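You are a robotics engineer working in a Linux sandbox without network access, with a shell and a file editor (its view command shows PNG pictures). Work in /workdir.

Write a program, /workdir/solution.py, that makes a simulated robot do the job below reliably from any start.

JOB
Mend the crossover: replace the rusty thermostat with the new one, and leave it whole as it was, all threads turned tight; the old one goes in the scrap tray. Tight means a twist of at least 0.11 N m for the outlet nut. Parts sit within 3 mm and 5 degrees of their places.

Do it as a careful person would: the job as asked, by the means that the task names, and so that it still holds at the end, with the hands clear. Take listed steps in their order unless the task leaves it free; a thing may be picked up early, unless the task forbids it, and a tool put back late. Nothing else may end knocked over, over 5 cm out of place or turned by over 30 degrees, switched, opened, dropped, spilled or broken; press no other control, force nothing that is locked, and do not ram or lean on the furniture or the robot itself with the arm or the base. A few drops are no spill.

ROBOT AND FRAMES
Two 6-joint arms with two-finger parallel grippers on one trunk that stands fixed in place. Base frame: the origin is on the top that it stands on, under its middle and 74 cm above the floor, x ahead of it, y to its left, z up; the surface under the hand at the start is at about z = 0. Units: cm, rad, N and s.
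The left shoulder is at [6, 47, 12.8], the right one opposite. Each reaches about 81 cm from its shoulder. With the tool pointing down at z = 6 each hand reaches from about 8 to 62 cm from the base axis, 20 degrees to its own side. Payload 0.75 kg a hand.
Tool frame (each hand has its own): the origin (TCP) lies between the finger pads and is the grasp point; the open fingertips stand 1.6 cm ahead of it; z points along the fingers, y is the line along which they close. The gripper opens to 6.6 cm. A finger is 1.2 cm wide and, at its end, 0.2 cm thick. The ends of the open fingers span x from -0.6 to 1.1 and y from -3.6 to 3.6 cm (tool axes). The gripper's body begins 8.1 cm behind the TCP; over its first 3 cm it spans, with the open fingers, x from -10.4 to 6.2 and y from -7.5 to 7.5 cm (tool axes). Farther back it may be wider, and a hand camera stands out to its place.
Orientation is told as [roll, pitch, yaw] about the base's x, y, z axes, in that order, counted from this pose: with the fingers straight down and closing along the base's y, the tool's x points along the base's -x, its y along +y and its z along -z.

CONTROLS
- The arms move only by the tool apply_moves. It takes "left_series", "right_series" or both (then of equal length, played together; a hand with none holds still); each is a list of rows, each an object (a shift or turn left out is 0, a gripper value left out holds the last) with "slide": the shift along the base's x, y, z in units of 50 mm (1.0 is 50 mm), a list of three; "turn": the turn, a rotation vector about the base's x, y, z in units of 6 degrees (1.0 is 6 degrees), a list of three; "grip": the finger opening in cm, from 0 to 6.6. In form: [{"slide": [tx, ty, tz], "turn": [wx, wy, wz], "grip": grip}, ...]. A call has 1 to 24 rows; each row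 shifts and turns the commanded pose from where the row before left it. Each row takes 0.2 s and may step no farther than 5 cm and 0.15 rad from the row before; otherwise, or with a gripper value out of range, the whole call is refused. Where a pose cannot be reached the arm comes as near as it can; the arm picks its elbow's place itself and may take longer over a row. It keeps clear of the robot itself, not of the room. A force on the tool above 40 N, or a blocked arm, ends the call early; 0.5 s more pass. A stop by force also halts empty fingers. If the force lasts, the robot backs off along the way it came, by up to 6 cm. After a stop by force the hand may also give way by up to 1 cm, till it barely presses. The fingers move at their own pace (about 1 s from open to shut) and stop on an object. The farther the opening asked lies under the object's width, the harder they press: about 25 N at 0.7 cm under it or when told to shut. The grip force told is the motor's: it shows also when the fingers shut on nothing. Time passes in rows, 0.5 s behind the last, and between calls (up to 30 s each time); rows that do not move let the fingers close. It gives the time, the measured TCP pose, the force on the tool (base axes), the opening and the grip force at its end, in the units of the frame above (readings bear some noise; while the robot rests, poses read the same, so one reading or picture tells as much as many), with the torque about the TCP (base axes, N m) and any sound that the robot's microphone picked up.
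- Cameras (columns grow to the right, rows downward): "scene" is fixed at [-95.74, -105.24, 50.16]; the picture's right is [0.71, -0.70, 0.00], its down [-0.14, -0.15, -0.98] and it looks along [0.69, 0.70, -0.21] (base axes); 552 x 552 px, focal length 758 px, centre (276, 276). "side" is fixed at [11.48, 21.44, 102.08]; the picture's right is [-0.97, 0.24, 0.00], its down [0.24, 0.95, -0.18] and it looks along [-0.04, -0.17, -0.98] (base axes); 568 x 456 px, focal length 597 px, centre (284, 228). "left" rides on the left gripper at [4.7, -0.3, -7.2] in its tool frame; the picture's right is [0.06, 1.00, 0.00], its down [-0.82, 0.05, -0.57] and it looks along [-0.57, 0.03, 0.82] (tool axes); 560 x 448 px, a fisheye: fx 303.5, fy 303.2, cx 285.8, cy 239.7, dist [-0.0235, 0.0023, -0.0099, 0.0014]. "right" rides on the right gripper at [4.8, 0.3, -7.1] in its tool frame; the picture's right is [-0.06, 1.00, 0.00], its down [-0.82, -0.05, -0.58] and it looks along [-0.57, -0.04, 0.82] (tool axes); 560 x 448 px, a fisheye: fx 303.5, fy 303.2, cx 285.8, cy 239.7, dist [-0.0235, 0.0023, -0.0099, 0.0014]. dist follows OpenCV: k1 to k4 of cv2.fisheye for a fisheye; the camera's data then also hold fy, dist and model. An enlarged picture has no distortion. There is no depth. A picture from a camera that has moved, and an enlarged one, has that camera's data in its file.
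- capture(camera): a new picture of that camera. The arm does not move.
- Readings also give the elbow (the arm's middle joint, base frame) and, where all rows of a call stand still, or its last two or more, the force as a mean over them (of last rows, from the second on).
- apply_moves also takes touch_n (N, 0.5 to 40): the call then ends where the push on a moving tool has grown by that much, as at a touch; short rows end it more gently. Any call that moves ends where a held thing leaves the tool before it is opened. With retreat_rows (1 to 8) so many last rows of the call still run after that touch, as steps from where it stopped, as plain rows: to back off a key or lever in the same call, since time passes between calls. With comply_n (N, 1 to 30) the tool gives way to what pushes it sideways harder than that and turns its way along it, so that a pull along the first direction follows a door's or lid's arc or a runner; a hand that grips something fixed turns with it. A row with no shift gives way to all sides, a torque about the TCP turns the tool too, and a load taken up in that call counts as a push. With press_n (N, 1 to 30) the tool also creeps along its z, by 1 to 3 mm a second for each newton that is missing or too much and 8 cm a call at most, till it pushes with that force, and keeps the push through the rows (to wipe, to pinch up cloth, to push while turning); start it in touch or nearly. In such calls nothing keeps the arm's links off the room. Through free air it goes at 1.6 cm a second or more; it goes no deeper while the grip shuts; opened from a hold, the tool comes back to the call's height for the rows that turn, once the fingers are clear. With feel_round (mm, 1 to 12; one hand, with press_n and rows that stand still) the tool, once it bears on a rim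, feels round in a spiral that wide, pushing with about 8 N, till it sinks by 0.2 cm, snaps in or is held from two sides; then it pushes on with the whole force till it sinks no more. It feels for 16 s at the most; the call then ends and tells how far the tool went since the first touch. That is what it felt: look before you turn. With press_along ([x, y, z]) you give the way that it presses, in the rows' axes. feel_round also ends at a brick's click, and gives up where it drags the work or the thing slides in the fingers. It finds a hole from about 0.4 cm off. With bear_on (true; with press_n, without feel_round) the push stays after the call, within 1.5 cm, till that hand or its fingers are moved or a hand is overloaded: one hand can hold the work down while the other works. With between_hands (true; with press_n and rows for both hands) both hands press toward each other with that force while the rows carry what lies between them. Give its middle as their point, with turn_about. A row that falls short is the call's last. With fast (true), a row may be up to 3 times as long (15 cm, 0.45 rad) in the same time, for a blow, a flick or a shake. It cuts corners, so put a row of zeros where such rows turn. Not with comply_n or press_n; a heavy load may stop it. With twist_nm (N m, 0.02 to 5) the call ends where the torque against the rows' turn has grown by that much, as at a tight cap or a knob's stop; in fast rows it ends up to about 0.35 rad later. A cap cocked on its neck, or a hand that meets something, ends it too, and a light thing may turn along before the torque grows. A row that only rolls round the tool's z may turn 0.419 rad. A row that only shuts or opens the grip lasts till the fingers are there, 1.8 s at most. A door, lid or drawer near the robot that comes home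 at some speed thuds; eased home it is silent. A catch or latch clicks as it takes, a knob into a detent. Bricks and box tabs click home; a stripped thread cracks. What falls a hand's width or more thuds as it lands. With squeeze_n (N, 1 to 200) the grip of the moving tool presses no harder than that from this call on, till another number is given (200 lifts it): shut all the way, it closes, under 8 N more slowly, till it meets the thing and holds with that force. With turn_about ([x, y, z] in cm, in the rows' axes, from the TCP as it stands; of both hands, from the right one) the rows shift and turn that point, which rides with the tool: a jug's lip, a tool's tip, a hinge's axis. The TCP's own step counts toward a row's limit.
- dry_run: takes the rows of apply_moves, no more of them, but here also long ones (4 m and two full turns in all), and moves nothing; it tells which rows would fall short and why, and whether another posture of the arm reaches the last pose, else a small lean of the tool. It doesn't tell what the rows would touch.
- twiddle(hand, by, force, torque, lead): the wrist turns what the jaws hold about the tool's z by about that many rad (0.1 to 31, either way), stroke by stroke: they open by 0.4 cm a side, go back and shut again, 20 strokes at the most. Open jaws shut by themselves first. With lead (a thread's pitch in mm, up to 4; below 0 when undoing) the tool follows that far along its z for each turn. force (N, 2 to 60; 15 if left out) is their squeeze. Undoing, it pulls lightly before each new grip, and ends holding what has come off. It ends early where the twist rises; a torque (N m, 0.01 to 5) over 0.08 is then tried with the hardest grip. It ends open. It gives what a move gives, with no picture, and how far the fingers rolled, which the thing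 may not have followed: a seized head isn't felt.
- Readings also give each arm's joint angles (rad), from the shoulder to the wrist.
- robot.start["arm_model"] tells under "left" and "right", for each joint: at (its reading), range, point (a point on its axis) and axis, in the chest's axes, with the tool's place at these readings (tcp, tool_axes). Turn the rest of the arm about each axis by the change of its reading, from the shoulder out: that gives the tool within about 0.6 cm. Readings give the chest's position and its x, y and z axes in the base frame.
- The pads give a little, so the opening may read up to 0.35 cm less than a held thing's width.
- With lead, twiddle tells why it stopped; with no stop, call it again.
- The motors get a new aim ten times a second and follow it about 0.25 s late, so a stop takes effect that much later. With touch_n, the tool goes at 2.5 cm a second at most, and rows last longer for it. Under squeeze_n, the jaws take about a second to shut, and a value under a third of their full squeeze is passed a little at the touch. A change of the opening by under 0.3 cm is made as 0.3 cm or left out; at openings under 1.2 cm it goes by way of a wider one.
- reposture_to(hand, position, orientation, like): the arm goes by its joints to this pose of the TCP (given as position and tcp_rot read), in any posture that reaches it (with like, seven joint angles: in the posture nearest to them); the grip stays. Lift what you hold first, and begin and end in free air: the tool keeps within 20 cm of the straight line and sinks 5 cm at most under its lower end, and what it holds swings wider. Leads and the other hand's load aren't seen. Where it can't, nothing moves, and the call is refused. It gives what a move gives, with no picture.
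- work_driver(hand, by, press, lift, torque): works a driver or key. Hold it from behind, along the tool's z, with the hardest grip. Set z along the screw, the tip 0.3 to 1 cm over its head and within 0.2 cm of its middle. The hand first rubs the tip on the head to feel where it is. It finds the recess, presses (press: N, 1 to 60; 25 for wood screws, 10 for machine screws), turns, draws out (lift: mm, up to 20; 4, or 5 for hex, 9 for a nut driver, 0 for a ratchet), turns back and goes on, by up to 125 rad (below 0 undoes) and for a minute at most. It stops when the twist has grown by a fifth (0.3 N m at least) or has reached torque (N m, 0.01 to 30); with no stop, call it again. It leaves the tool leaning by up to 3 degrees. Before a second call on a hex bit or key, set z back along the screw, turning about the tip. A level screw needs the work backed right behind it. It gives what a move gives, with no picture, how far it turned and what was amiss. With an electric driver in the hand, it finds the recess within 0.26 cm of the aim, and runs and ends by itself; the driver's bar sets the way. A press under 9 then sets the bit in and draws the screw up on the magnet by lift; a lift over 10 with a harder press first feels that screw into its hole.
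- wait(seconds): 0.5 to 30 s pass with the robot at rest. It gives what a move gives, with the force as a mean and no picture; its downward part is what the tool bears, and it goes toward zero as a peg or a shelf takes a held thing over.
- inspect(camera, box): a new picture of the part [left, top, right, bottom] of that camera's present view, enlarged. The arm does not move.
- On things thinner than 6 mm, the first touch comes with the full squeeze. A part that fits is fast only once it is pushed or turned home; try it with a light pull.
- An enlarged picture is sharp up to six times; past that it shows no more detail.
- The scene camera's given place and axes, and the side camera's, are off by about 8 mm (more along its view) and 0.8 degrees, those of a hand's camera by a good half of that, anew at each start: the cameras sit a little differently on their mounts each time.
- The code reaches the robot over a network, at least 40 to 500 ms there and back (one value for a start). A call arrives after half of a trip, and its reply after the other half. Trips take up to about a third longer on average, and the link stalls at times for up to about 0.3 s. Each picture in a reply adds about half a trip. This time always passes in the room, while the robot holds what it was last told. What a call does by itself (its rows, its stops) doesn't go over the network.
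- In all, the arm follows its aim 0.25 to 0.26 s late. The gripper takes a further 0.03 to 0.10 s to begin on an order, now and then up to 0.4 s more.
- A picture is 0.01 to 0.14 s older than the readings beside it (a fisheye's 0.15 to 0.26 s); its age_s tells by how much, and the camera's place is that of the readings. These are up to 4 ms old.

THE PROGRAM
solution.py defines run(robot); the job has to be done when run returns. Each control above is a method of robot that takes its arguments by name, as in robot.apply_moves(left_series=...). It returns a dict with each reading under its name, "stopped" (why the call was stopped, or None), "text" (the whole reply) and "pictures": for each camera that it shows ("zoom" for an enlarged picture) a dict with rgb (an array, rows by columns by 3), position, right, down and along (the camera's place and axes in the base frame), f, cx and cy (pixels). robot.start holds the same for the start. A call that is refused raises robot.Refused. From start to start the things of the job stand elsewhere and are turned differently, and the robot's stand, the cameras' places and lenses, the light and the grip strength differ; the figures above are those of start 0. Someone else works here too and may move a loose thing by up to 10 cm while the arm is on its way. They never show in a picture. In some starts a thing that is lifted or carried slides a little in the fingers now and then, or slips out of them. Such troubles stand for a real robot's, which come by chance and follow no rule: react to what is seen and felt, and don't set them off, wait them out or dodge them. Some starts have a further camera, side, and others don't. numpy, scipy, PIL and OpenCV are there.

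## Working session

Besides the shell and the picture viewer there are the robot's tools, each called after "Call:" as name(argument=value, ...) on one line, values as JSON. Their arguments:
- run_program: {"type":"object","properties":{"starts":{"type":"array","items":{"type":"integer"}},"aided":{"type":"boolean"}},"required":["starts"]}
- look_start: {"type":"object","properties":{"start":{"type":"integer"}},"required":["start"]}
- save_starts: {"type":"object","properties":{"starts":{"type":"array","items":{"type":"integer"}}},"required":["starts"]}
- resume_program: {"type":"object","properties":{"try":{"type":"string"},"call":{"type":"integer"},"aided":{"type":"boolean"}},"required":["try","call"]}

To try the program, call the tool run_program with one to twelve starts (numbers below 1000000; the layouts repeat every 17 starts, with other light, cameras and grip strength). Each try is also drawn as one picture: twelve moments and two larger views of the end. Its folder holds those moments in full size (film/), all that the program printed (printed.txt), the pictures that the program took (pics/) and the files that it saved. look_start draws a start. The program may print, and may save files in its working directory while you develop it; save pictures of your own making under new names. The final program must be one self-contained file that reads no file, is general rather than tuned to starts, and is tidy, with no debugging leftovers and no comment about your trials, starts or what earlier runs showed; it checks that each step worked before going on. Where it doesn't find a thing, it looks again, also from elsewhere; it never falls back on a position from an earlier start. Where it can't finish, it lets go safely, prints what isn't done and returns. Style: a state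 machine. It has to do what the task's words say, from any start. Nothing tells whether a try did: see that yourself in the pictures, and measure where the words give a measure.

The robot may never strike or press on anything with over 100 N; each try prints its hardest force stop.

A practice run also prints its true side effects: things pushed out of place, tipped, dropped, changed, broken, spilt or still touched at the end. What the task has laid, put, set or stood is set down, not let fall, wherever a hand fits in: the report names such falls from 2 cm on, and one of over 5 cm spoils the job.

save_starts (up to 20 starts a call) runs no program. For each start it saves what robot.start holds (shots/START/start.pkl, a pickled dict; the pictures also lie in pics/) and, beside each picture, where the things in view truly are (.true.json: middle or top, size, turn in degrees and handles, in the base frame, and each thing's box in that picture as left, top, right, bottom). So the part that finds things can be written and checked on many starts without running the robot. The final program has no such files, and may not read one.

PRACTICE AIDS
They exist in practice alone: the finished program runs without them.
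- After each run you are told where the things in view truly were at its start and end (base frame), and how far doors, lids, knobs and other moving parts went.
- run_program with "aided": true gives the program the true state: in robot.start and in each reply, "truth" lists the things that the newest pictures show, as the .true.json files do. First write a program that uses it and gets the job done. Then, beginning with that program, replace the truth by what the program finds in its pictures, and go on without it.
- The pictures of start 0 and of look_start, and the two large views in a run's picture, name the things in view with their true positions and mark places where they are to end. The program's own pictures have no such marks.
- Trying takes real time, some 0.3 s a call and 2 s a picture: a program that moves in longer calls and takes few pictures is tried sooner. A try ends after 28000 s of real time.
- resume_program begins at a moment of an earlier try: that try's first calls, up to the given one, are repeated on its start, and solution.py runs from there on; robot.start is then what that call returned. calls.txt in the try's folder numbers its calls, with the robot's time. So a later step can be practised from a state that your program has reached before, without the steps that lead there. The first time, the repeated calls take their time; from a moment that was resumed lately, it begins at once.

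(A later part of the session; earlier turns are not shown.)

```bash
cd /workdir && cat src/c_vision.py
```

```text
# ---------------------------------------------------------------- pictures

def ramp(value, zero, one):
    return np.clip((value - zero) / (one - zero), 0, 1)


class View:
    """One picture: its lens, and how much each pixel looks like each kind of stuff."""

    def __init__(self, picture):
        self.rgb = np.asarray(picture["rgb"], np.float32)
        self.size = np.array(self.rgb.shape[1::-1])
        self.focal = np.array([picture["f"], picture.get("fy", picture["f"])], float)
        self.centre = np.array([picture["cx"], picture["cy"]]) - 0.5
        self.dist = picture.get("dist") if picture.get("model") == "fisheye" else None
        axes = np.c_[picture["right"], picture["down"], picture["along"]]
        self.told = pose(picture["position"], Rotation.from_matrix(axes).as_matrix())
        self.sharp = cv2.GaussianBlur(self.rgb, (0, 0), 0.8)
        self.stuff = self.classify(cv2.GaussianBlur(self.rgb, (0, 0), 1.0))
        self.blurred = {}

    @staticmethod
    def classify(rgb):
        r, g, b = np.log(rgb + 8).transpose(2, 0, 1)
        bright = rgb.max(2)
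        grey = ramp(np.abs(r - b), 0.34, 0.17)
        return {None: np.zeros_like(r),
                "bench": ramp(b - r, 0.15, 0.32),
                "wood": ramp(r - b, 0.08, 0.26) * ramp(g - b, 0.75, 0.55) * ramp(r - g, 0.5, 0.35),
                "brass": ramp(g - b, 0.35, 0.7) * ramp(r - g, 0.62, 0.47),
                "red": ramp(r - g, 0.3, 0.55) * ramp((r - g) - (g - b), 0.1, 0.3),
                "rust": ramp(r - b, 0.2, 0.4) * ramp((r - g) - (g - b), 0.4, 0.2),
                "black": ramp(bright, 135, 85) * ramp(np.abs(r - b), 0.45, 0.28),
                "metal": ramp(bright, 60, 110) * grey,
                "paper": ramp(bright, 80, 120) * ramp(b - r, 0.3, 0.15) * ramp(r - b, 0.45, 0.3)}

    def bent(self, angle):
        return 1 + sum(k * angle ** (2 * i + 2) for i, k in enumerate(self.dist))

    def project(self, points):
        """Pixels of points given in the camera's frame."""
        if self.dist is None:
            return points[:, :2] / np.maximum(points[:, 2:], 1e-3) * self.focal + self.centre
        aside = np.linalg.norm(points[:, :2], axis=1) + 1e-9
        angle = np.arctan2(aside, points[:, 2])
        return points[:, :2] * (angle * self.bent(np.minimum(angle, 1.1)) / aside)[:, None] * self.focal + self.centre

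    def rays(self, pixels):
        flat = (np.atleast_2d(pixels) - self.centre) / self.focal
        if self.dist is None:
            return unit(np.c_[flat, np.ones(len(flat))])
        angle = radius = np.linalg.norm(flat, axis=1) + 1e-9
        for _ in range(6):
            angle = radius / self.bent(np.minimum(angle, 1.1))
        return np.c_[flat * (np.sin(angle) / radius)[:, None], np.cos(angle)]

    def holds(self, pixels, border=5):
        inside = ((pixels > border) & (pixels < self.size - 1 - border)).all(1)
        if self.dist is not None:
            inside &= np.linalg.norm((pixels - self.centre) / self.focal, axis=1) < 0.99
        return inside

    def layers(self, stuff, scale):
        """Colour and likeness to the stuff, blurred over scale pixels."""
        if (stuff, scale) not in self.blurred:
            stack = np.dstack([self.sharp, self.stuff[stuff]]).astype(np.float32)
            self.blurred[stuff, scale] = cv2.GaussianBlur(stack, (0, 0), 0.7 * scale) if scale > 1 else stack
        return self.blurred[stuff, scale]

    def read(self, stuff, scale, pixels):
        pixels = pixels.astype(np.float32)
        return cv2.remap(self.layers(stuff, scale), pixels[..., 0], pixels[..., 1], cv2.INTER_LINEAR,
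                         borderMode=cv2.BORDER_REPLICATE)


# ---------------------------------------------------------------- fitting shapes to pictures

def hidden(blockers, points):
    """Which points of the camera's frame lie behind blockers: (shape, pose in that frame, margin)."""
    covered = np.zeros(len(points), bool)
    for shape, T, margin in blockers:
        back = inv(T)
        local = apply(back, points)
        for solid in solids(shape):
            covered |= solid.hides(back[:3, 3], local, margin)
    return covered


class Marks:
    """Points along the edges that a picture should show, with their normals and how they move with the unknowns."""

    def __init__(self, sight, x, count):
        self.view = view = sight.view
        T = sight.place(x)
        runs, stuffs = [], []
        for index, (shape, at) in enumerate(sight.parts):
            eye = inv(T @ at)[:3, 3]
            for solid in shape:
                if solid.shown:
                    ends, outward, outline = solid.edges(eye)
                    runs.append(np.c_[apply(at, solid.points[ends[:, 0]]), apply(at, solid.points[ends[:, 1]]),
                                      outward @ at[:3, :3].T, np.full(len(ends), index)])
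                    stuffs += [solid.stuff if edge else None for edge in outline]
        runs = np.vstack(runs)
        length = view.focal[0] * np.linalg.norm(unit(apply(T, runs[:, :3])) - unit(apply(T, runs[:, 3:6])), axis=1)
        total = np.cumsum(length)
        along = np.arange(1.0, total[-1], max(2.0, total[-1] / (3 * count)))
        i = np.searchsorted(total, along)
        tangent = runs[i, 3:6] - runs[i, :3]
        points = runs[i, 3:6] - tangent * ((total[i] - along) / length[i])[:, None]
        seen = apply(T, points)
        keep = np.nonzero(view.holds(view.project(seen)) & (seen[:, 2] > 1))[0]
        own = [(shape, T @ at, -0.02) for shape, at in sight.parts]
        keep = keep[~hidden(own + list(sight.blockers), seen[keep])]
        self.length = len(keep) * total[-1] / max(len(along), 1)
        if len(keep) > count:
            keep = keep[np.linspace(0, len(keep) - 1, count).astype(int)]
        i, points, tangent = i[keep], points[keep], tangent[keep]
        self.part = runs[i, 9].astype(int)
        self.pixels = view.project(seen[keep])
        self.tangent = unit(view.project(apply(T, points + 0.01 * unit(tangent))) - self.pixels)
        self.normal = self.tangent[:, ::-1] * [-1, 1]
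        outward = view.project(apply(T, points + 0.01 * unit(runs[i, 6:9]))) - self.pixels
        self.normal *= np.where((self.normal * outward).sum(1) < 0, -1, 1)[:, None]
        self.motion = np.stack([view.project(apply(sight.place(x + 1e-3 * e), points)) - self.pixels
                                for e in np.eye(len(x))], 2) / 1e-3
        self.across = np.einsum("nd,ndk->nk", self.normal, self.motion)
        names = [stuffs[k] for k in i]
        self.groups = {name: np.array([n == name for n in names]) for name in dict.fromkeys(names)}

    def likeness(self, steps, scale):
        """For each trial step of the unknowns, summed over the marks: how well the picture bears them out."""
        total = np.zeros(len(steps))
        for stuff, group in self.groups.items():
            at = self.pixels[group] + np.einsum("ndk,mk->mnd", self.motion[group], steps, optimize=True)
            out = self.normal[group] * (scale + 0.5)
            change = self.view.read(stuff, scale, at - out) - self.view.read(stuff, scale, at + out)
            contrast = np.abs(change[..., :3]).sum(2)
            total += (contrast / (contrast + 60) + change[..., 3]).sum(1)
        return total

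    def edges(self, reach):
        """How far along its normal each mark finds its edge, and how clear that edge is (0 to 1)."""
        offsets = np.arange(-reach - 2, reach + 2.1, 0.5)
        found, clear = np.zeros((2, len(self.pixels)))
        for stuff, group in self.groups.items():
            line = self.pixels[group, None] + self.normal[group, None] * offsets[:, None]
            profile = sum(self.view.read(stuff, 1, line + aside * self.tangent[group, None]) for aside in (-1.5, 0, 1.5)) / 3
            slope = np.linalg.norm(profile[:, 4:, :3] - profile[:, :-4, :3], axis=2) / 2
            before, here, after = slope[:, 1:-3], slope[:, 2:-2], slope[:, 3:-1]
            leaves = np.clip(0.3 + profile[:, :-8, 3] - profile[:, 8:, 3], 0.1, 1)
            worth = (here > before) * (here >= after) * np.sqrt(np.maximum(here - 2.5, 0)) * leaves
            worth = worth * np.exp(-2 * (offsets[4:-4] / reach) ** 2)
            best = np.arange(len(worth)), worth.argmax(1)
            curve = np.minimum(before[best] - 2 * here[best] + after[best], -1e-6)
            found[group] = offsets[4:-4][best[1]] + np.clip(0.25 * (before[best] - after[best]) / curve, -0.5, 0.5)
            clear[group] = (worth[best] > 0) * ramp(here[best], 2.5, 8)
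        return found, clear


class Sight:
    """Parts, each (shape, pose), riding on a frame that place(x) sets before the camera of a view."""

    def __init__(self, view, parts, place, blockers=()):
        self.view, self.parts, self.place, self.blockers = view, parts, place, blockers


class Fit:
    """Finds the unknowns x, each expected to be about 0 +- 1, for which the sights match their pictures."""

    def __init__(self, sights, unknowns, seed=0):
        self.sights, self.x = sights, np.zeros(unknowns)
        self.random = np.random.default_rng(seed)
        self.spread, self.match, self.likeness, self.length = np.eye(unknowns), 0.0, 0.0, 0.0

    def worth(self):
        return self.match + 0.5 * self.likeness

    def evidence(self):
        return self.length * (self.match - 0.35)

    def found(self):
        return self.match > 0.5 and self.worth() > 0.88 and self.length > 50

    def marks(self, count):
        every = [Marks(sight, self.x, max(count // len(self.sights), 40)) for sight in self.sights]
        return [marks for marks in every if len(marks.pixels)]

    def seek(self, trials=500):
        """A random search that narrows down on ever sharper pictures."""
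        root = 1.3 * np.eye(len(self.x))
        for _ in range(8):
            every = self.marks(160)
            if not every:
                break
            across = np.vstack([marks.across for marks in every])
            blur = np.sqrt(((across @ root) ** 2).sum(1).mean())
            if blur < 1.5:
                break
            scale = int(2 ** np.clip(np.round(np.log2(blur / 4)), 0, 3))
            steps = self.random.standard_normal((trials, len(self.x))) @ root.T
            steps[0] = 0
            worth = sum(marks.likeness(steps, scale) for marks in every) / len(across)
            elite = steps[np.argsort(0.004 * ((self.x + steps) ** 2).sum(1) - worth)[:trials // 25]]
            self.x = self.x + elite[0]
            scatter = elite - elite.mean(0)
            root = np.linalg.cholesky(0.7 * scatter.T @ scatter / len(elite) + 0.06 * root @ root.T)
        return self

    def polish(self, reaches=(6, 4, 2.5, 2), count=500):
        """Robust least squares on the distances to the nearest edges."""
        for reach in reaches:
            every = self.marks(count)
            if not every:
                return self
            across = np.vstack([marks.across for marks in every])
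            found, clear = np.hstack([marks.edges(reach) for marks in every])
            step = np.zeros(len(self.x))
            for tolerance in np.maximum(reach * np.array([0.5, 0.35, 0.25, 0.25]), 0.7):
                weight = clear / (1 + ((found - across @ step) / tolerance) ** 2) ** 2
                sureness = across.T @ (across * weight[:, None]) + np.eye(len(step))
                step = np.linalg.solve(sureness, across.T @ (weight * found) - self.x)
            self.x = self.x + step
        self.spread = np.linalg.inv(sureness)
        self.hits = clear * ramp(np.abs(found - across @ step), 1.6, 0.8)
        self.part = np.concatenate([marks.part for marks in every])
        self.match = float(self.hits.mean())
        self.likeness = float(sum(marks.likeness(step[None], 2)[0] for marks in every) / len(found))
        self.length = sum(marks.length for marks in every)
        return self


class Shot:
    """A view with its camera's pose in the work frame, and the fingers that stand before it."""

    def __init__(self, view, camera, fingers):
        self.view, self.camera, self.fingers = view, camera, fingers

    def blockers(self, parts):
        return self.fingers + [(shape, inv(self.camera) @ at, -0.05) for shape, at in parts]

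    def pixels(self, points):
        return self.view.project(apply(inv(self.camera), points))

    def distance(self, points):
        """How far off the points are, counted the farther the fewer of them it shows."""
        seen = apply(inv(self.camera), points)
        shown = self.view.holds(self.view.project(seen)) & ~hidden(self.fingers, seen)
        return norm(seen.mean(0)) / (shown.mean() + 0.01)

    def bare(self, parts):
        """A mask of the picture that leaves out the fingers and these parts."""
        view = self.view
        mask = view.holds(np.indices(view.size).T.reshape(-1, 2)).reshape(view.size[::-1]).astype(np.uint8)
        for shape, T, _ in self.blockers(parts):
            for solid in solids(shape):
                points = apply(T, solid.wires(1.0))
                points = points[unit(points)[:, 2] > 0.2]
                if len(points):
                    cv2.fillConvexPoly(mask, cv2.convexHull(view.project(points).round().astype(np.int32)), 0)
        return cv2.erode(mask, np.ones((5, 5))).astype(np.float32)


def measure(shape, guess, slack, shots, others=(), seeds=2):
    """Fits a part near a guess of its pose, which is off by about slack. The fit's pose tells where it is."""
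    middle = pose(corners(shape).mean(0))

    def place(x):
        return nudged(guess @ middle, np.multiply(slack, x)) @ inv(middle)

    sights = [Sight(shot.view, [(shape, HERE)], lambda x, back=inv(shot.camera): back @ place(x), shot.blockers(others))
              for shot in shots]
    fits = [Fit(sights, 6).polish()] + [Fit(sights, 6, seed).seek().polish() for seed in range(seeds)]
    best = max(fits, key=Fit.worth)
    best.pose = place(best.x)
    return best


# ---------------------------------------------------------------- searching the bench

class Chart:
    """What some shots show over a square of the bench, leaving out the parts that are known already."""

    def __init__(self, shots, known, middle, half, step):
        self.shots, self.masks, self.step = shots, [shot.bare(known) for shot in shots], step
        ticks = np.arange(-half, half + step / 2, step)
        self.grid = np.stack(np.meshgrid(ticks + middle[0], ticks + middle[1], 0, indexing="ij"), -1)[:, :, 0]
        self.levels = {}

    def level(self, stuff, z):
        """How much the points at height z look like the stuff, and in how many shots they show."""
        if (stuff, z) not in self.levels:
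            total = 0
            for shot, mask in zip(self.shots, self.masks):
                pixels = shot.pixels(self.grid.reshape(-1, 3) + z * Z).reshape(len(self.grid), -1, 2).astype(np.float32)
                total += cv2.remap(np.dstack([mask * shot.view.stuff[stuff], mask]), pixels, None, cv2.INTER_LINEAR)
            self.levels[stuff, z] = total[..., 0] / (total[..., 1] + 0.2), total[..., 1]
        return self.levels[stuff, z]

    def mean(self, stuff, points):
        """For each place on the chart: how much these points, counted from there, look like the stuff."""
        total = 0
        for x, y, z in np.round(points / self.step):
            level = self.level(stuff, z * self.step)[0]
            total += cv2.warpAffine(level, np.array([[1, 0, -y], [0, 1, -x]]), level.shape, flags=cv2.INTER_NEAREST)
        return total / len(points)

    def scores(self, shape, lies):
        """How well the part, lying in each of these ways, has its own stuff inside and the bench around it."""
        probes = {}
        for solid in solids(shape):
            if solid.shown and solid.stuff:
                probes.setdefault(solid.stuff, []).append(solid.middle + 0.85 * (solid.wires(self.step) - solid.middle))
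        probes = {stuff: scattered(np.vstack(points), 24) for stuff, points in probes.items()}
        wires = np.vstack([solid.wires(self.step) for solid in solids(shape) if solid.shown])
        for T in lies:
            inside = np.prod([self.mean(stuff, apply(T, points)) for stuff, points in probes.items()], 0) ** (1 / len(probes))
            points = apply(T, wires)
            sides = ConvexHull(points[:, :2]).equations
            outside = points[:, :2] @ sides[:, :2].T + sides[:, 2]
            points[:, :2] += sides[outside.argmax(1), :2] * (self.step + 0.03 * np.ptp(points[:, :2]))
            around = scattered(points[outside.max(1) > -0.1], 20)
            yield inside * (1 + self.mean("bench", around) - self.mean(shape[0].stuff, around))

    def places(self, shape, lies, count):
        """The likeliest places of a part that lies in one of these ways, each with the poses that it may have there."""
        lies = [pose(-apply(T, shape[0].middle) * [1, 1, 0]) @ T for T in lies]
        scores = np.array(list(self.scores(shape, lies)))
        best = scores.max(0)
        for _ in range(count):
            i, j = np.unravel_index(best.argmax(), best.shape)
            if best[i, j] < 0.2:
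                return
            yield [pose(self.grid[i, j]) @ T for T, score in zip(lies, scores[:, i, j]) if score > 0.65 * best[i, j]]
            best[np.linalg.norm(self.grid - self.grid[i, j], axis=2) < 6 * self.step] = 0
```

```bash
cd /workdir && cat src/d_arm.py
```

```text
# ---------------------------------------------------------------- one arm and its camera

JOINTS = [0, 1, 3, 4, 5, 6]
DOWN = np.diag([-1.0, 1.0, -1.0])
TIP = pose((0, 0, TIP_Z))
OPEN = 6.6


class Trouble(Exception):
    """A step did not work; the state machine looks again and decides how to go on."""


def hand_at(tip, yaw, pitch=0.0):
    """The tool pose whose axis passes the fingertips at tip; its camera looks along yaw, and down by pitch more."""
    return pose(tip, rot(Z * yaw) @ rot(Y * pitch) @ DOWN) @ inv(TIP)


def fingers(width):
    return [(FINGERS[side], pose((0, side * width / 2, 0))) for side in (-1, 1)]


def tip_of(T):
    return apply(T, TIP[:3, 3])


class Arm:
    """Moves a hand in the work frame.

    The joints read wrongly by degrees and stick by friction. A Kalman filter, fed by sights of the crossover,
    learns where the hand truly is; its state is the work's place (6), the joints' offsets (6), their sag (6)
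    and what their coarse readings leave out (6). Each joint's aim is led by its friction.
    """

    def __init__(self, robot, name):
        self.robot, self.name = robot, name
        self.side = 1 if name == "left" else -1
        model = robot.start["arm_model"][name]
        chest = pose(robot.start["chest position"], np.array(robot.start["chest axes"]).T)
        self.zero, self.limits = np.array(model["at"])[JOINTS], np.array(model["range"])[JOINTS]
        self.axes = unit(np.array(model["axis"])[JOINTS] @ chest[:3, :3].T)
        self.pivots = apply(chest, np.array(model["point"])[JOINTS])
        self.flange = chest @ pose(model["tcp"], Rotation.from_matrix(np.array(model["tool_axes"]).T).as_matrix())
        self.trim = np.zeros((2, 6))
        self.work, self.oriented = HERE, False
        self.shut, self.held_width = False, 0.0
        self.errors = np.zeros(24)
        self.doubt = np.diag(np.r_[2, 2, 0.6, 0.003, 0.003, 0.06, 0.02, 0.02, 0.03, 0.04, 0.05, 0.06,
                                   [0.02] * 6, [5e-4] * 6] ** 2)
        self.note(robot.start)
        self.aim, self.anchored = self.q, False
        self.told_mount = inv(self.chain(self.q)[0]) @ View(robot.start["pictures"][name]).told
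        self.mount = self.told_mount

    def note(self, reply):
        q = np.array(reply[self.name + "_joint angles"])[JOINTS]
        moved = np.abs(q - getattr(self, "q", q))
        for j in np.nonzero(moved > 0.0011)[0]:
            self.errors[18 + j] = self.doubt[18 + j] = self.doubt[:, 18 + j] = 0
            self.doubt[18 + j, 18 + j] = 5e-4 ** 2
            self.doubt[6 + j, 6 + j] += 0.002 ** 2 * moved[j]
        self.q = q
        self.width, self.squeeze = reply[self.name + "_grip_width"], reply[self.name + "_grasp_force"]
        self.torque = np.array(reply[self.name + "_ft_torque"])
        self.stopped = reply["stopped"]
        return reply

    # ---- kinematics

    def chain(self, q):
        """The tool's pose in the base frame and its Jacobian."""
        T, axes, pivots = np.eye(4), np.empty((6, 3)), np.empty((6, 3))
        for j, R in enumerate(rot(self.axes * (q - self.zero)[:, None])):
            axes[j], pivots[j] = T[:3, :3] @ self.axes[j], apply(T, self.pivots[j])
            T = T @ pose(self.pivots[j] - R @ self.pivots[j], R)
        T = T @ self.flange
        return T, np.r_[np.cross(axes, T[:3, 3] - pivots).T, axes.T]

    def true(self, q):
        """The tool's true pose in the work frame at these readings, its Jacobian, and the joints' loads."""
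        T, J = self.chain(q)
        load = -(J[2] + np.cross(J[3:].T, T[:3, :3] @ [-1, 0, -11])[:, 2]) / 40
        T, J = self.chain(q + self.errors[6:12] + self.errors[12:18] * load + self.errors[18:])
        base = self.base
        return base @ T, np.r_[base[:3, :3] @ J[:3], base[:3, :3] @ J[3:]], load

    @property
    def base(self):
        """The base frame in the work frame."""
        return nudged(HERE, self.errors[:6]) @ inv(self.work)

    @property
    def pose(self):
        return self.true(self.q)[0]

    def station(self, x, y, z, yaw, pitch):
        """A pose given for the left hand in the base frame."""
        return self.base @ hand_at((x, self.side * y, z), self.side * yaw * DEG, pitch * DEG)

    def solve(self, target, q=None):
        """The readings at which the tool is truly at target, or None."""
        if q is None:
            aim = inv(self.base) @ target
            swing = -self.side * np.arctan2(aim[1, 3] - self.pivots[0, 1], aim[0, 3] - self.pivots[0, 0])
            q = np.array([swing, 0, 1.5, 0, 1.6, wrap(swing + self.side * heading(aim[:3, :3] @ DOWN))])
        for _ in range(40):
            T, J, _ = self.true(q)
            miss = between(T, target)
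            if norm(miss * [1, 1, 1, 20, 20, 20]) < 2e-3:
                free = (q > self.limits[:, 0] + [0.05, 0.05, 0.3, 0.05, 0.05, 0.03]) & (q < self.limits[:, 1] - 0.03)
                return q if free.all() else None
            step = np.linalg.solve(J.T @ J + 1e-6 * np.eye(6), J.T @ miss)
            q = q + step * min(1, 0.4 / np.abs(step).max())
        return None

    # ---- moving

    def band(self, q):
        """How far each joint's aim leads its reading while that falls (first row) or rises (second row)."""
        reach = norm((self.chain(q)[0][:3, 3] - self.pivots[0])[:2])
        return self.trim + DEG * np.array([[-0.28, -0.049 * reach, -1.0, -0.16, -0.13, -0.3],
                                           [0.15, 0.8 - 0.018 * reach, 0.03, 0.22, 0.42, 0.25]])

    def anchor(self):
        """Gives the arm a known command: the pose at which it stands."""
        aim = self.q + self.band(self.q).mean(0)
        T = self.chain(aim)[0]
        self.note(self.robot.reposture_to(hand=self.name, position=T[:3, 3].tolist(), like=np.insert(aim, 2, 0).tolist(),
                                          orientation=Rotation.from_matrix(T[:3, :3] @ DOWN).as_euler("xyz").tolist()))
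        self.aim, self.anchored = aim, True

    def send(self, aims, grip=None, **options):
        """Plays joint aims, one for each row."""
        poses = [self.chain(q)[0] for q in [self.aim] + aims]
        steps = [between(a, b) for a, b in zip(poses, poses[1:])]
        rows = [{"slide": (s[:3] / 5).round(5).tolist(), "turn": (s[3:] / (6 * DEG)).round(5).tolist()} for s in steps]
        if grip is not None:
            rows[0]["grip"] = float(grip)
        for first in range(0, len(rows), 24):
            self.note(self.robot.apply_moves(**{self.name + "_series": rows[first:first + 24]}, **options))
            behind = np.abs(aims[:first + 24][-1] - self.q - self.band(self.q).mean(0)).max()
            if self.stopped or behind > 5 * DEG:
                self.aim, self.anchored = self.q, False
                raise Trouble(self.stopped or "the %s arm fell short" % self.name)
        self.aim = aims[-1]

    def follow(self, path, pace=1.0, **options):
        """Takes the joints through the readings in path. Each gets its slack taken up first, and is eased at the end."""
        aims, here, way = [self.aim], self.q, np.zeros(6)

        def aim_at(q, way):
            low, high = self.band(q)
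            aim = q + low + (high - low) * (way + 1) / 2
            turn, step = np.abs(aim - aims[-1]), between(self.chain(aims[-1])[0], self.chain(aim)[0])
            rows = max(norm(step[:3]) / (2.6 * pace), turn[:3].max() / 0.075, norm(step[3:]) / 0.14, 1)
            aims.extend(np.linspace(aims[-1], aim, int(np.ceil(rows)) + 1)[1:])

        for q in path:
            moves = np.abs(q - here) > 0.0012
            new_way = np.where(moves, np.sign(q - here), way)
            if (new_way != way)[1:3].any():
                aim_at(here, new_way)
            here, way = np.where(moves, q, here), new_way
            aim_at(here, way)
        aim_at(here, way)
        aim_at(here, 0)
        self.send(aims[1:], **options)

    def shift(self, joints, axes, point, goal, **options):
        """Takes a point that rides on the tool to goal along these axes, by these joints alone."""
        T, J, _ = self.true(self.q)
        lever = J[:3] + np.cross(J[3:].T, T[:3, :3] @ point).T
        turn = np.zeros(6)
        turn[joints] = np.linalg.lstsq(lever[np.ix_(axes, joints)], (goal - apply(T, point))[axes], rcond=0.05)[0]
        low, high = self.band(self.q)
        start = np.where(np.abs(turn) > 0.0012, self.q + np.where(turn > 0, high, low), self.aim)
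        end = np.where(np.abs(turn) > 0.0012, self.q + turn + (low + high) / 2, self.aim)
        rows = int(np.ceil(norm(lever @ turn) / 0.25)) + 1
        self.send(list(np.linspace(start, start + turn, rows)) + [start + turn] * 2 + [end], **options)

    def align(self, point, goal, within=0.05):
        """Brings a point on the tool right over goal with the wrist, whose steps are the finest."""
        for _ in range(5):
            if norm((apply(self.pose, point) - goal)[:2]) < within:
                break
            self.shift([3 if abs(np.sin(self.q[4])) > 0.5 else 0, 4], [0, 1], point, goal)

    def sink(self, depth, **options):
        """A short way down, or up, with the shoulder alone, which leaves the hand's aim as it is."""
        self.shift([1], [2], TIP[:3, 3], tip_of(self.pose) - depth * Z, **options)

    def wiggle(self, radius, depth):
        """Circles with the wrist, widening and narrowing again, while the shoulder bears down as for so much depth."""
        T, J, _ = self.true(self.q)
        lever = J[:3] + np.cross(J[3:].T, T[:3, 2] * TIP_Z).T
        middle = self.aim.copy()
        middle[1] = self.q[1] + self.band(self.q)[1, 1] - depth / lever[2, 1]
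        aims = np.tile(middle, (24, 1))
        k = np.arange(24)
        loop = radius * np.interp(k, [0, 4, 15, 22], [0.3, 1, 1, 0]) * [np.cos(k * 0.8), np.sin(k * 0.8)]
        aims[:, 3:5] += np.linalg.solve(lever[:2, 3:5], loop).T
        self.send(list(aims))

    def ease(self, **options):
        """Stops pushing: every joint's aim goes to the middle of its slack."""
        self.send([self.q + self.band(self.q).mean(0)], **options)

    def roll(self, angle, step=0.4, **options):
        """Turns the hand about its own axis, to the left as seen from above."""
        turn = np.eye(6)[5] * self.side * angle
        self.send(list(np.linspace(self.aim, self.aim + turn, int(np.ceil(abs(angle) / step)) + 1)[1:]), **options)

    def twist(self, angle):
        """A small, exact roll."""
        self.follow([self.q + np.eye(6)[5] * self.side * angle])

    def move(self, *targets, pace=1.0, **options):
        """Straight lines through the targets."""
        path, q, here = [], self.q, self.pose
        for target in targets:
            step = between(here, target)
            count = int(np.ceil(max(norm(step[:3]) / (2.3 * pace), norm(step[3:]) / 0.125, 1e-6)))
            for k in range(1, count + 1):
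                q = self.solve(nudged(here, step * k / count), q)
                if q is None:
                    raise Trouble("a pose is out of the %s arm's reach" % self.name)
                path.append(q)
            here = target
        self.follow(path, pace, **options)

    def settle(self, target):
        """A short, slow move that ends with the fingertips right at their place."""
        self.move(target, pace=0.4)
        for _ in range(2):
            above = (tip_of(self.pose) - tip_of(target))[2]
            if abs(above) > 0.11:
                self.sink(above)
        self.align(TIP[:3, 3], tip_of(target), 0.09)

    def column(self, q, height):
        """The readings on the way straight up from q, till the tips are at that height; out of reach, the arm swings up."""
        path = [q]
        rise = height - tip_of(self.true(q)[0])[2]
        count = int(np.ceil(rise / 2.3)) if rise > 0.3 else 0
        for _ in range(count):
            T, J, _ = self.true(path[-1])
            q = self.solve(raised(T, rise / count), path[-1])
            path.append(path[-1] + np.eye(6)[1] * rise / count / J[2, 1] if q is None else q)
        return path

    def grip(self, width, force=200):
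        if self.shut or abs(width - self.width) > 0.25:
            self.shut = width == 0
            self.send([self.aim], grip=width, squeeze_n=force)

    def rest(self):
        self.note(self.robot.wait(seconds=0.5))

    # ---- seeing

    def look(self):
        """A picture from the hand's camera, once the arm has come to rest."""
        for _ in range(4):
            time.sleep(0.3)
            view = View(self.robot.capture(camera=self.name)["pictures"][self.name])
            if norm(view.told[:3, 3] - (self.chain(self.q)[0] @ self.told_mount)[:3, 3]) < 0.16:
                break
            self.rest()
        return view

    def blockers(self):
        return [(shape, inv(self.mount) @ at, 0.06) for shape, at in fingers(self.width)]

    def shot(self, view):
        return Shot(view, self.pose @ self.mount, self.blockers())

    def find_mount(self, view):
        """Where the camera sits, from the way it sees the hand's own fingers."""
        scale = np.repeat([0.4, 0.005], 3)
        sight = Sight(view, fingers(self.width), lambda x: inv(nudged(self.told_mount, scale * x)))
        fit = max((Fit([sight], 6, seed).seek().polish() for seed in range(3)), key=lambda f: f.match)
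        self.mount = nudged(self.told_mount, scale * fit.x)
        return fit.match > 0.75

    def orient(self, view, others):
        """Looks for the crossover, with its outlet on, anywhere on the bench, and takes it as the work frame."""
        if not self.find_mount(view):
            return
        shot = self.shot(view)
        for guesses in Chart([shot], [], (20, 0), 40, 1).places(WHOLE, [spin(k * 10 * DEG) for k in range(36)], 3):
            guesses += [T @ pose(2 * Y) @ spin(np.pi) for T in guesses]
            fit = max((measure(WHOLE, T, [1.5, 1.5, 1, 0.05, 0.05, 0.08], [shot], seeds=1) for T in guesses), key=Fit.worth)
            if fit.match > 0.68 and fit.length > 700:
                self.work = pose(fit.pose[:3, 3] * [1, 1, 0]) @ spin(heading(fit.pose))
                self.oriented = self.locate(view, [(WHOLE, HERE)], others)
                if self.oriented:
                    return
                self.work = HERE

    def locate(self, view, parts, others):
        """Fits the crossover and what sits on it to a view. Returns whether it was seen."""
        T, J, load = self.true(self.q)
        shift = np.eye(6)
        shift[:3, 3:] = np.cross(np.eye(3), T[:3, 3] - self.errors[:3]).T
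        H = np.c_[shift, J, J * load, J]
        expected = H @ self.doubt @ H.T
        root = np.linalg.cholesky(expected + np.diag(np.repeat([0.15, 0.008], 3) ** 2))
        sight = Sight(view, parts, lambda x: inv(nudged(T, root @ x) @ self.mount), self.shot(view).blockers(others))
        for seed in range(3):
            fit = Fit([sight], 6, seed).seek().polish()
            if fit.match > 0.62 or fit.length < 300:
                break
        if fit.match <= 0.62 or fit.length < 300:
            return False
        noise = root @ fit.spread @ root.T + np.diag(np.repeat([0.01, 0.0008], 3) ** 2)
        gain = self.doubt @ H.T @ np.linalg.inv(expected + noise)
        self.errors = self.errors + gain @ (root @ fit.x)
        self.doubt = self.doubt - gain @ H @ self.doubt
        return True
```

```bash
cd /workdir && cat src/e_bench.py src/f_plan.py
```

```text
# ---------------------------------------------------------------- what is known of the bench

SEATED, THREADED, ASKEW, HELD, LOOSE, SCRAPPED, LOST = "seated", "threaded", "askew", "held", "loose", "scrapped", "lost"
PITCH, THREAD_TURNS = 0.125, 6.0


@dataclass(eq=False)
class Thing:
    name: str
    shape: list
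    folds: int                  # it looks the same so many times in a turn
    seat: np.ndarray = None     # its pose in the whole crossover
    grasps: list = ()           # poses of the hand in its own frame, each with a cost
    width: float = 0.0          # what the jaws read on it
    gap: float = 0.0            # how far they open around it
    waist: tuple = ()           # height and width at which it is taken when it lies over
    clear: float = 0.0          # how high over its seat it is free of the crossover
    mouth: float = 0.0          # how high over its seat the close fit begins
    snug: float = 0.0           # how far off the axis it can be in that fit
    place: str = LOST
    pose: np.ndarray = None
    arm: Arm = None             # the arm that holds it,
    held: np.ndarray = None     # and its pose in that hand
    turns: float = 0.0          # of a nut: how far it is from tight

    @property
    def mounted(self):
        return self.place in (SEATED, THREADED, ASKEW)

    @property
    def radius(self):
        return np.linalg.norm(corners(self.shape)[:, :2], axis=1).max()

    def alike(self, T):
        return [T @ spin(2 * np.pi * k / self.folds) for k in range(self.folds)]

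    def squared(self):
        """Its pose without the small tilt that a measurement leaves."""
        if tilt(self.pose) > 4 * DEG:
            return self.pose
        waist = self.waist[0] * Z
        return pose(apply(self.pose, waist) - waist) @ spin(heading(self.pose))

    def holds(self):
        """The ways to take it as it lies: the hand's pose in its frame, a cost, the width and the opening."""
        if tilt(self.pose) < 25 * DEG:
            return [(T @ grasp, cost, self.width, self.gap) for grasp, cost in self.grasps for T in self.alike(HERE)]
        height, width = self.waist
        frame = pose(apply(self.pose, height * Z)) @ spin(np.arctan2(self.pose[1, 2], self.pose[0, 2]))
        depth = min(0.7, frame[2, 3] - 0.45)
        return [(inv(self.pose) @ frame @ hand_at((0, 0, 0), yaw, way * lean * DEG) @ pose((-TIP_X, 0, depth)),
                 abs(lean - min(tilt(self.pose) / DEG / 2, 45)) / 8, width, min(width + 1.6, OPEN))
                for yaw, way in ((0, 1), (np.pi, -1)) for lean in (-10, 0, 10, 20, 30, 45)]

    def holds_well(self):
        """Whether it lies in the hand about as one of its grasps has it."""
        misses = [between(T @ grasp @ TIP, inv(self.held) @ TIP) for grasp, _ in self.grasps for T in self.alike(HERE)]
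        return any(norm(miss[:2]) < 0.15 + 0.13 * self.radius and abs(miss[2]) < 0.3 + 0.1 * self.radius
                   and norm(miss[3:5]) < 8 * DEG for miss in misses)

    def off_seat(self):
        """How far its middle is beside and above its place in the crossover, and by what angles it is tilted and turned."""
        miss = (self.pose - self.seat) @ [0, 0, self.waist[0], 1]
        turned = wrap(heading(self.pose) - heading(self.seat), 2 * np.pi / self.folds)
        return norm(miss[:2]), miss[2], tilt(self.pose), abs(turned)

    def sits_well(self):
        aside, above, tilted, turned = self.off_seat()
        return aside < self.snug + 0.05 and above < 0.25 and tilted * self.radius < 0.12 and (turned < 4 * DEG or self.shape in (NUT, RING))


def leaning(tip, yaw, cost=0.0):
    """Grasps with the middle of the pads at tip: upright, or leaning to gain reach or room."""
    return [(hand_at(tip, yaw, lean * DEG) @ pose(-TIP_X * X), cost + abs(lean) / 12) for lean in (0, 10, -10, 20, -20)]


def make_nut(side):
    seat = pose((side * STUD_X, 0, SEAT_Z)) @ spin(30 * DEG)
    return Thing("outlet nut", NUT, 6, seat, [(hand_at((0, 0, 0.36), 0), 0)], width=1.2, gap=2.4, waist=(0.65, 1.45),
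                 clear=0.95, mouth=0.95, snug=0.15, place=SEATED, pose=seat)


def make_outlet():
    seat = pose(FACE_Z * Z)
    return Thing("water outlet", OUTLET, 1, seat, leaning((0, 0, 1.9), 90 * DEG), width=4.88, gap=OPEN, waist=(2.6, 4.88),
                 clear=2.25, mouth=2.25, snug=0.2, place=SEATED, pose=seat)


def make_ring():
    seat = pose(6.85 * Z)
    return Thing("seal ring", RING, 2, seat, leaning((0, 2.4, 0.5), 0) + leaning((0, 2.4, 0.5), np.pi), width=0.48, gap=1.25,
                 waist=(0.5, 5.2), clear=2.2, mouth=0.15, snug=0.1, place=SEATED, pose=seat)


def make_thermostat(name, shape, place):
    seat = pose(4.2 * Z)
    return Thing(name, shape, 2, seat, leaning((0, 0, 3.45), 0), width=1.2, gap=2.6, waist=(2.57, 5.3),
                 clear=2.8, mouth=0.3, snug=0.12, place=place, pose=seat if place == SEATED else None)


class Bench:
    """The things, where they are, and how much room there is between them."""

    def __init__(self):
        self.nuts, self.outlet, self.ring = [make_nut(1), make_nut(-1)], make_outlet(), make_ring()
        self.old, self.new = make_thermostat("rusty thermostat", RUSTY, SEATED), make_thermostat("new thermostat", SHINY, LOST)
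        self.tray, self.holder = Thing("scrap tray", TRAY, 2), Thing("holder", HOLDER, 4)
        self.leaflet, self.mast = Thing("leaflet", LEAFLET, 1), Thing("mast", MAST, 1)
        self.things = self.nuts + [self.outlet, self.ring, self.old, self.new, self.tray, self.holder, self.leaflet, self.mast]
        self.grid = self.free = None

    def parts(self, *but):
        return [(thing.shape, thing.arm.pose @ thing.held if thing.place == HELD else thing.pose)
                for thing in self.things if thing.place != LOST and thing not in but]

    def others(self, *but):
        return [(CROSSOVER, HERE)] + self.parts(*but)

    def obstacles(self, *but):
        return self.others(*but) + ([] if self.mast.place == LOST else [(TRUNK, self.mast.pose)])

    def in_hand(self, arm):
        return next((thing for thing in self.things if thing.place == HELD and thing.arm is arm), None)

    def room(self, points, *but, most=4.0):
        """How far each point is from the nearest obstacle, up to most."""
        room = np.full(len(points), most)
        for shape, T in self.obstacles(*but):
            local = apply(inv(T), points)
            for solid in solids(shape):
                near = np.linalg.norm(local - solid.middle, axis=1) < solid.radius + most
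                if near.any():
                    room[near] = np.minimum(room[near], (local[near] @ solid.planes[:, :3].T + solid.planes[:, 3]).max(1))
        return room

    def chart_free(self, shots):
        chart = Chart(shots, self.obstacles(), (0, 0), 45, 1)
        self.grid, self.free = chart.grid, chart.level("bench", 0)[0] > 0.55

    def spots(self, thing):
        """The places where the bench was seen bare, each with the room that the thing would have around it."""
        points = self.grid.reshape(-1, 3)
        room = cv2.distanceTransform(self.free.astype(np.uint8), cv2.DIST_L2, 5).ravel()
        for height in (0.5, 2.6):
            room = np.minimum(room, self.room(points + height * Z, thing, most=15.0))
        return points, room - thing.radius

    def is_bare(self, spot, thing, shot):
        """Whether the shot shows nothing in the way of setting the thing down there. If it does, the spot is given up."""
        chart = Chart([shot], self.obstacles(), spot, thing.radius + 1, 0.3)
        bench, seen = chart.level("bench", 0)
        covered = (bench < 0.3) & (seen > 0.99) & (np.linalg.norm(chart.grid - spot * [1, 1, 0], axis=2) < thing.radius + 1)
        if covered.sum() * chart.step ** 2 > 0.8:
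            self.free &= np.linalg.norm(self.grid - chart.grid[covered].mean(0), axis=2) > 4
            return False
        return True

    def see(self, thing, shots, slack):
        """Measures a thing that should be within about slack of where it was. Returns whether it is there."""
        tipping = 0.015 if thing.place in (LOOSE, SCRAPPED) and tilt(thing.pose) < 0.3 else 0.04
        turning = 1e-4 if thing is self.ring else min(slack / thing.radius, 0.25)
        fit = measure(thing.shape, thing.pose, [slack, slack, min(slack, 0.25), tipping, tipping, turning], shots, self.others(thing))
        if fit.found():
            thing.pose = fit.pose
        return fit.found()

    def find_mounted(self, thing, shots):
        """Looks whether a lost thing lies on or by its seat."""
        if thing.seat is None or norm((thing.pose - thing.seat)[:2, 3]) > 5:
            return False
        fit = measure(thing.shape, raised(thing.seat, thing.mouth / 2), [0.6, 0.6, 0.6, 0.1, 0.1, 0.3], shots, self.others(thing), 5)
        if fit.found():
            thing.pose, thing.place = fit.pose, ASKEW
            thing.turns = float(np.clip(thing.off_seat()[1] / PITCH, 0, THREAD_TURNS))
        return fit.found()

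    def find(self, thing, shots, middle, half, downs):
        """Searches a square of the bench for a thing that lies with one of these ways down.

        Returns whether it was found; if not, its pose is the best guess.
        """
        step = float(np.clip(thing.radius / 6, 0.3, 1.5))
        under = {"wood", "red"} - {thing.shape[0].stuff}
        known = [([solid for solid in solids(shape) if solid.stuff not in under], T) for shape, T in self.obstacles(thing)]
        count = 12 if thing.radius < 10 else 36
        lies = [spin(2 * np.pi * k / count) @ laid(thing.shape, HERE, down)
                for down in downs for k in range(count // thing.folds if abs(down[2]) > 0.99 else count)]
        slack, fits = [step, step, 0.5, 0.02, 0.02, 2 / count], []
        for guesses in Chart(shots, known, middle, half, step).places(thing.shape, lies, 3):
            near = sorted(shots, key=lambda shot: shot.distance(apply(guesses[0], corners(thing.shape))))[:3]
            tried = [measure(thing.shape, guess, slack, near, self.others(thing), seeds=1) for guess in guesses]
            fits.append(max(tried, key=lambda fit: fit.evidence() * (1 - 0.06 * tilt(fit.pose))))
            if fits[-1].found() and fits[-1].match > 0.7:
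                break
        found = [fit for fit in fits if fit.found()]
        if fits:
            thing.pose = max(found or fits[:1], key=Fit.evidence).pose
        thing.place = LOOSE if found else LOST
        return bool(found)


# ---------------------------------------------------------------- choosing grasps, spots and ways

HOVER, CRUISE_Z = 4.5, 11.5
NEVER = 1e6
FINGER_POINTS = {side: np.vstack([scattered(solid.wires(0.5), 22) for solid in FINGERS[side]]) for side in (-1, 1)}


def hand_points(width):
    return np.vstack([FINGER_POINTS[side] + side * width / 2 * Y for side in (-1, 1)] + [HAND_BODY])


class Planner:
    def __init__(self, bench, arms):
        self.bench, self.arms = bench, arms

    def crowding(self, T, width, *but):
        """0 where the hand has all the room that it likes, 1 where it touches something."""
        local = hand_points(width)
        points = apply(T, local)
        liked = np.interp(-local[:, 2], [-TIP_Z, 4, 7], [0.3, 1.5, 3.5])
        return float(np.clip(1 - np.minimum(self.bench.room(points, *but), points[:, 2]) / liked, 0, None).max())

    def strain(self, arm, T, width, *but):
        """What it costs the arm to work at T."""
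        q = arm.solve(T)
        if q is None or arm.solve(raised(T, HOVER + 0.5), q) is None:
            return NEVER
        crowding = self.crowding(T, width, *but)
        if crowding > 0.9:
            return NEVER
        stretched, straight, wound = max(1.2 - q[2], 0), max(0.5 - abs(q[4]), 0), max(np.abs(q[[3, 5]]).max() - 2.6, 0)
        return 12 * crowding ** 2 + 4 * stretched ** 2 + 5 * straight + 4 * wound

    def grasp(self, thing, goals):
        """The best arm and hold for taking the thing, such that it can then be put at one of the goals."""
        choices = []
        for arm in self.arms:
            for grasp, cost, width, gap in thing.holds():
                cost += self.strain(arm, thing.pose @ grasp, gap, thing)
                if goals and cost < NEVER:
                    cost += min([50] + [self.strain(arm, goal @ grasp, gap, thing, self.bench.tray) for goal in goals])
                choices.append((cost, arm, grasp, width, gap))
        return self.best(choices, "no hand can get at the " + thing.name)

    def goal(self, thing, goals):
        """The goal at which the held thing is put most easily, or None."""
        costs = [self.strain(thing.arm, goal @ inv(thing.held), thing.gap, thing, self.bench.tray) for goal in goals]
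        return goals[int(np.argmin(costs))] if min(costs) < NEVER else None

    def parking(self, thing):
        """A pose on bare bench for the held thing: upright, if the hand can set it so."""
        arm, choices = thing.arm, []
        now = arm.pose @ thing.held
        points, room = self.bench.spots(thing)
        reach = np.linalg.norm((points - apply(arm.base, arm.pivots[0]))[:, :2], axis=1)
        awkward = ((reach - 38) / 14) ** 2 + 0.12 * np.linalg.norm(points, axis=1) + 0.2 * np.maximum(5 - room, 0) ** 2
        awkward[room < 1.3] = NEVER
        downs = [down for down in rests(thing.shape) if (thing.held[:3, :3] @ down)[2] > np.cos(55 * DEG)]
        for _ in range(6):
            k = awkward.argmin()
            for down in downs:
                for turn in np.arange(-135, 181, 45) * DEG:
                    goal = pose(points[k]) @ spin(turn) @ laid(thing.shape, now, down)
                    cost = self.strain(arm, goal @ inv(thing.held), arm.width + 1.5, thing)
                    choices.append((awkward[k] + cost + 0.2 * abs(turn) + 15 * tilt(goal), goal))
            awkward[np.linalg.norm(points - points[k], axis=1) < 5] = NEVER
        return self.best(choices, "there is no room to set the %s down" % thing.name)[0]

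    def strokes(self, nut, arms):
        """The arm for turning a nut, and the yaws between which the jaws can swing, both square to its flats."""
        choices = []
        for arm in arms:
            for first in heading(nut.pose if nut.mounted else nut.seat) + np.arange(6) * 60 * DEG:
                T = hand_at(nut.seat[:3, 3] + 0.5 * Z, first)
                q = arm.solve(T)
                cost, worst = self.strain(arm, T, nut.gap, nut), 0
                for span in range(20, 241, 20):
                    if cost >= NEVER or max(abs(q[5]), abs(q[5] + arm.side * span * DEG)) > 2.9:
                        break
                    worst = max(worst, self.crowding(hand_at(tip_of(T), first + span * DEG), nut.gap, nut))
                    if span % 60 == 0 and worst < 0.9:
                        choices.append((4 * max(1.6 - q[2], 0) + 12 * worst ** 2 + 480 / span, arm, first, span * DEG))
        return self.best(choices, "no hand has room to turn the nut")

    def viewpoints(self, spot, height):
        """Two poses, from different sides, at which a hand's camera has a free view of a spot on the bench."""
        choices = []
        for arm in self.arms:
            for yaw in np.arange(8) * 45 * DEG:
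                for extra in (0, 5, 10):
                    T = pose(spot) @ spin(yaw) @ hand_at((2, 0, height + extra), 0, 15 * DEG)
                    cost = self.strain(arm, raised(T, -3), OPEN) + 0.3 * extra + 20 * bool(self.bench.in_hand(arm))
                    choices.append((cost, arm, T))
        arm, T = self.best(choices, "no hand can look there")
        across = [choice for choice in choices if choice[1] is arm and 1.2 < norm(between(T, choice[2])[3:]) < 2.6 and choice[0] < NEVER]
        return [(arm, T)] + ([self.best(across, "")] if across else [])

    def route(self, arm, target, width):
        """Readings that lead up, and readings that lead on across and down to target with the jaws at that width."""
        end = arm.solve(target)
        if end is None:
            raise Trouble("a pose is out of the %s arm's reach" % arm.name)
        thing = self.bench.in_hand(arm)
        local = hand_points(width)
        if thing:
            local = np.vstack([local, apply(thing.held, scattered(corners(thing.shape), 40))])
        hanging = max(local[:, 2].max() - TIP_Z, 0)
        choices = []
        for height in CRUISE_Z + hanging + np.array([0, 3, 7, 16]):
            up, down = arm.column(arm.q, height), arm.column(end, height)
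            count = int(np.ceil(np.abs((down[-1] - up[-1]) / [0.05, 0.05, 0.07, 0.2, 0.2, 0.2]).max())) + 1
            for bulge in (0, 0.2):
                across = np.linspace(up[-1], down[-1], count)
                across[:, 0] -= bulge * np.sin(np.linspace(0, np.pi, count))
                room = self.bench.room(np.vstack([apply(arm.true(q)[0], local) for q in across]), thing, most=3.0)
                room = room.reshape(count, -1).min(1)
                cost = NEVER * (room.min() < 0.3) + ((3 - room) ** 2).sum() + 0.15 * height + 8 * bulge
                choices.append((cost, up[1:], list(across[1:-1]) + down[::-1]))
        return self.best(choices, "there is no free way for the %s arm" % arm.name)

    @staticmethod
    def best(choices, otherwise):
        cost, *choice = min(choices, key=lambda choice: choice[0], default=[NEVER])
        if cost >= NEVER:
            raise Trouble(otherwise)
        return choice
```

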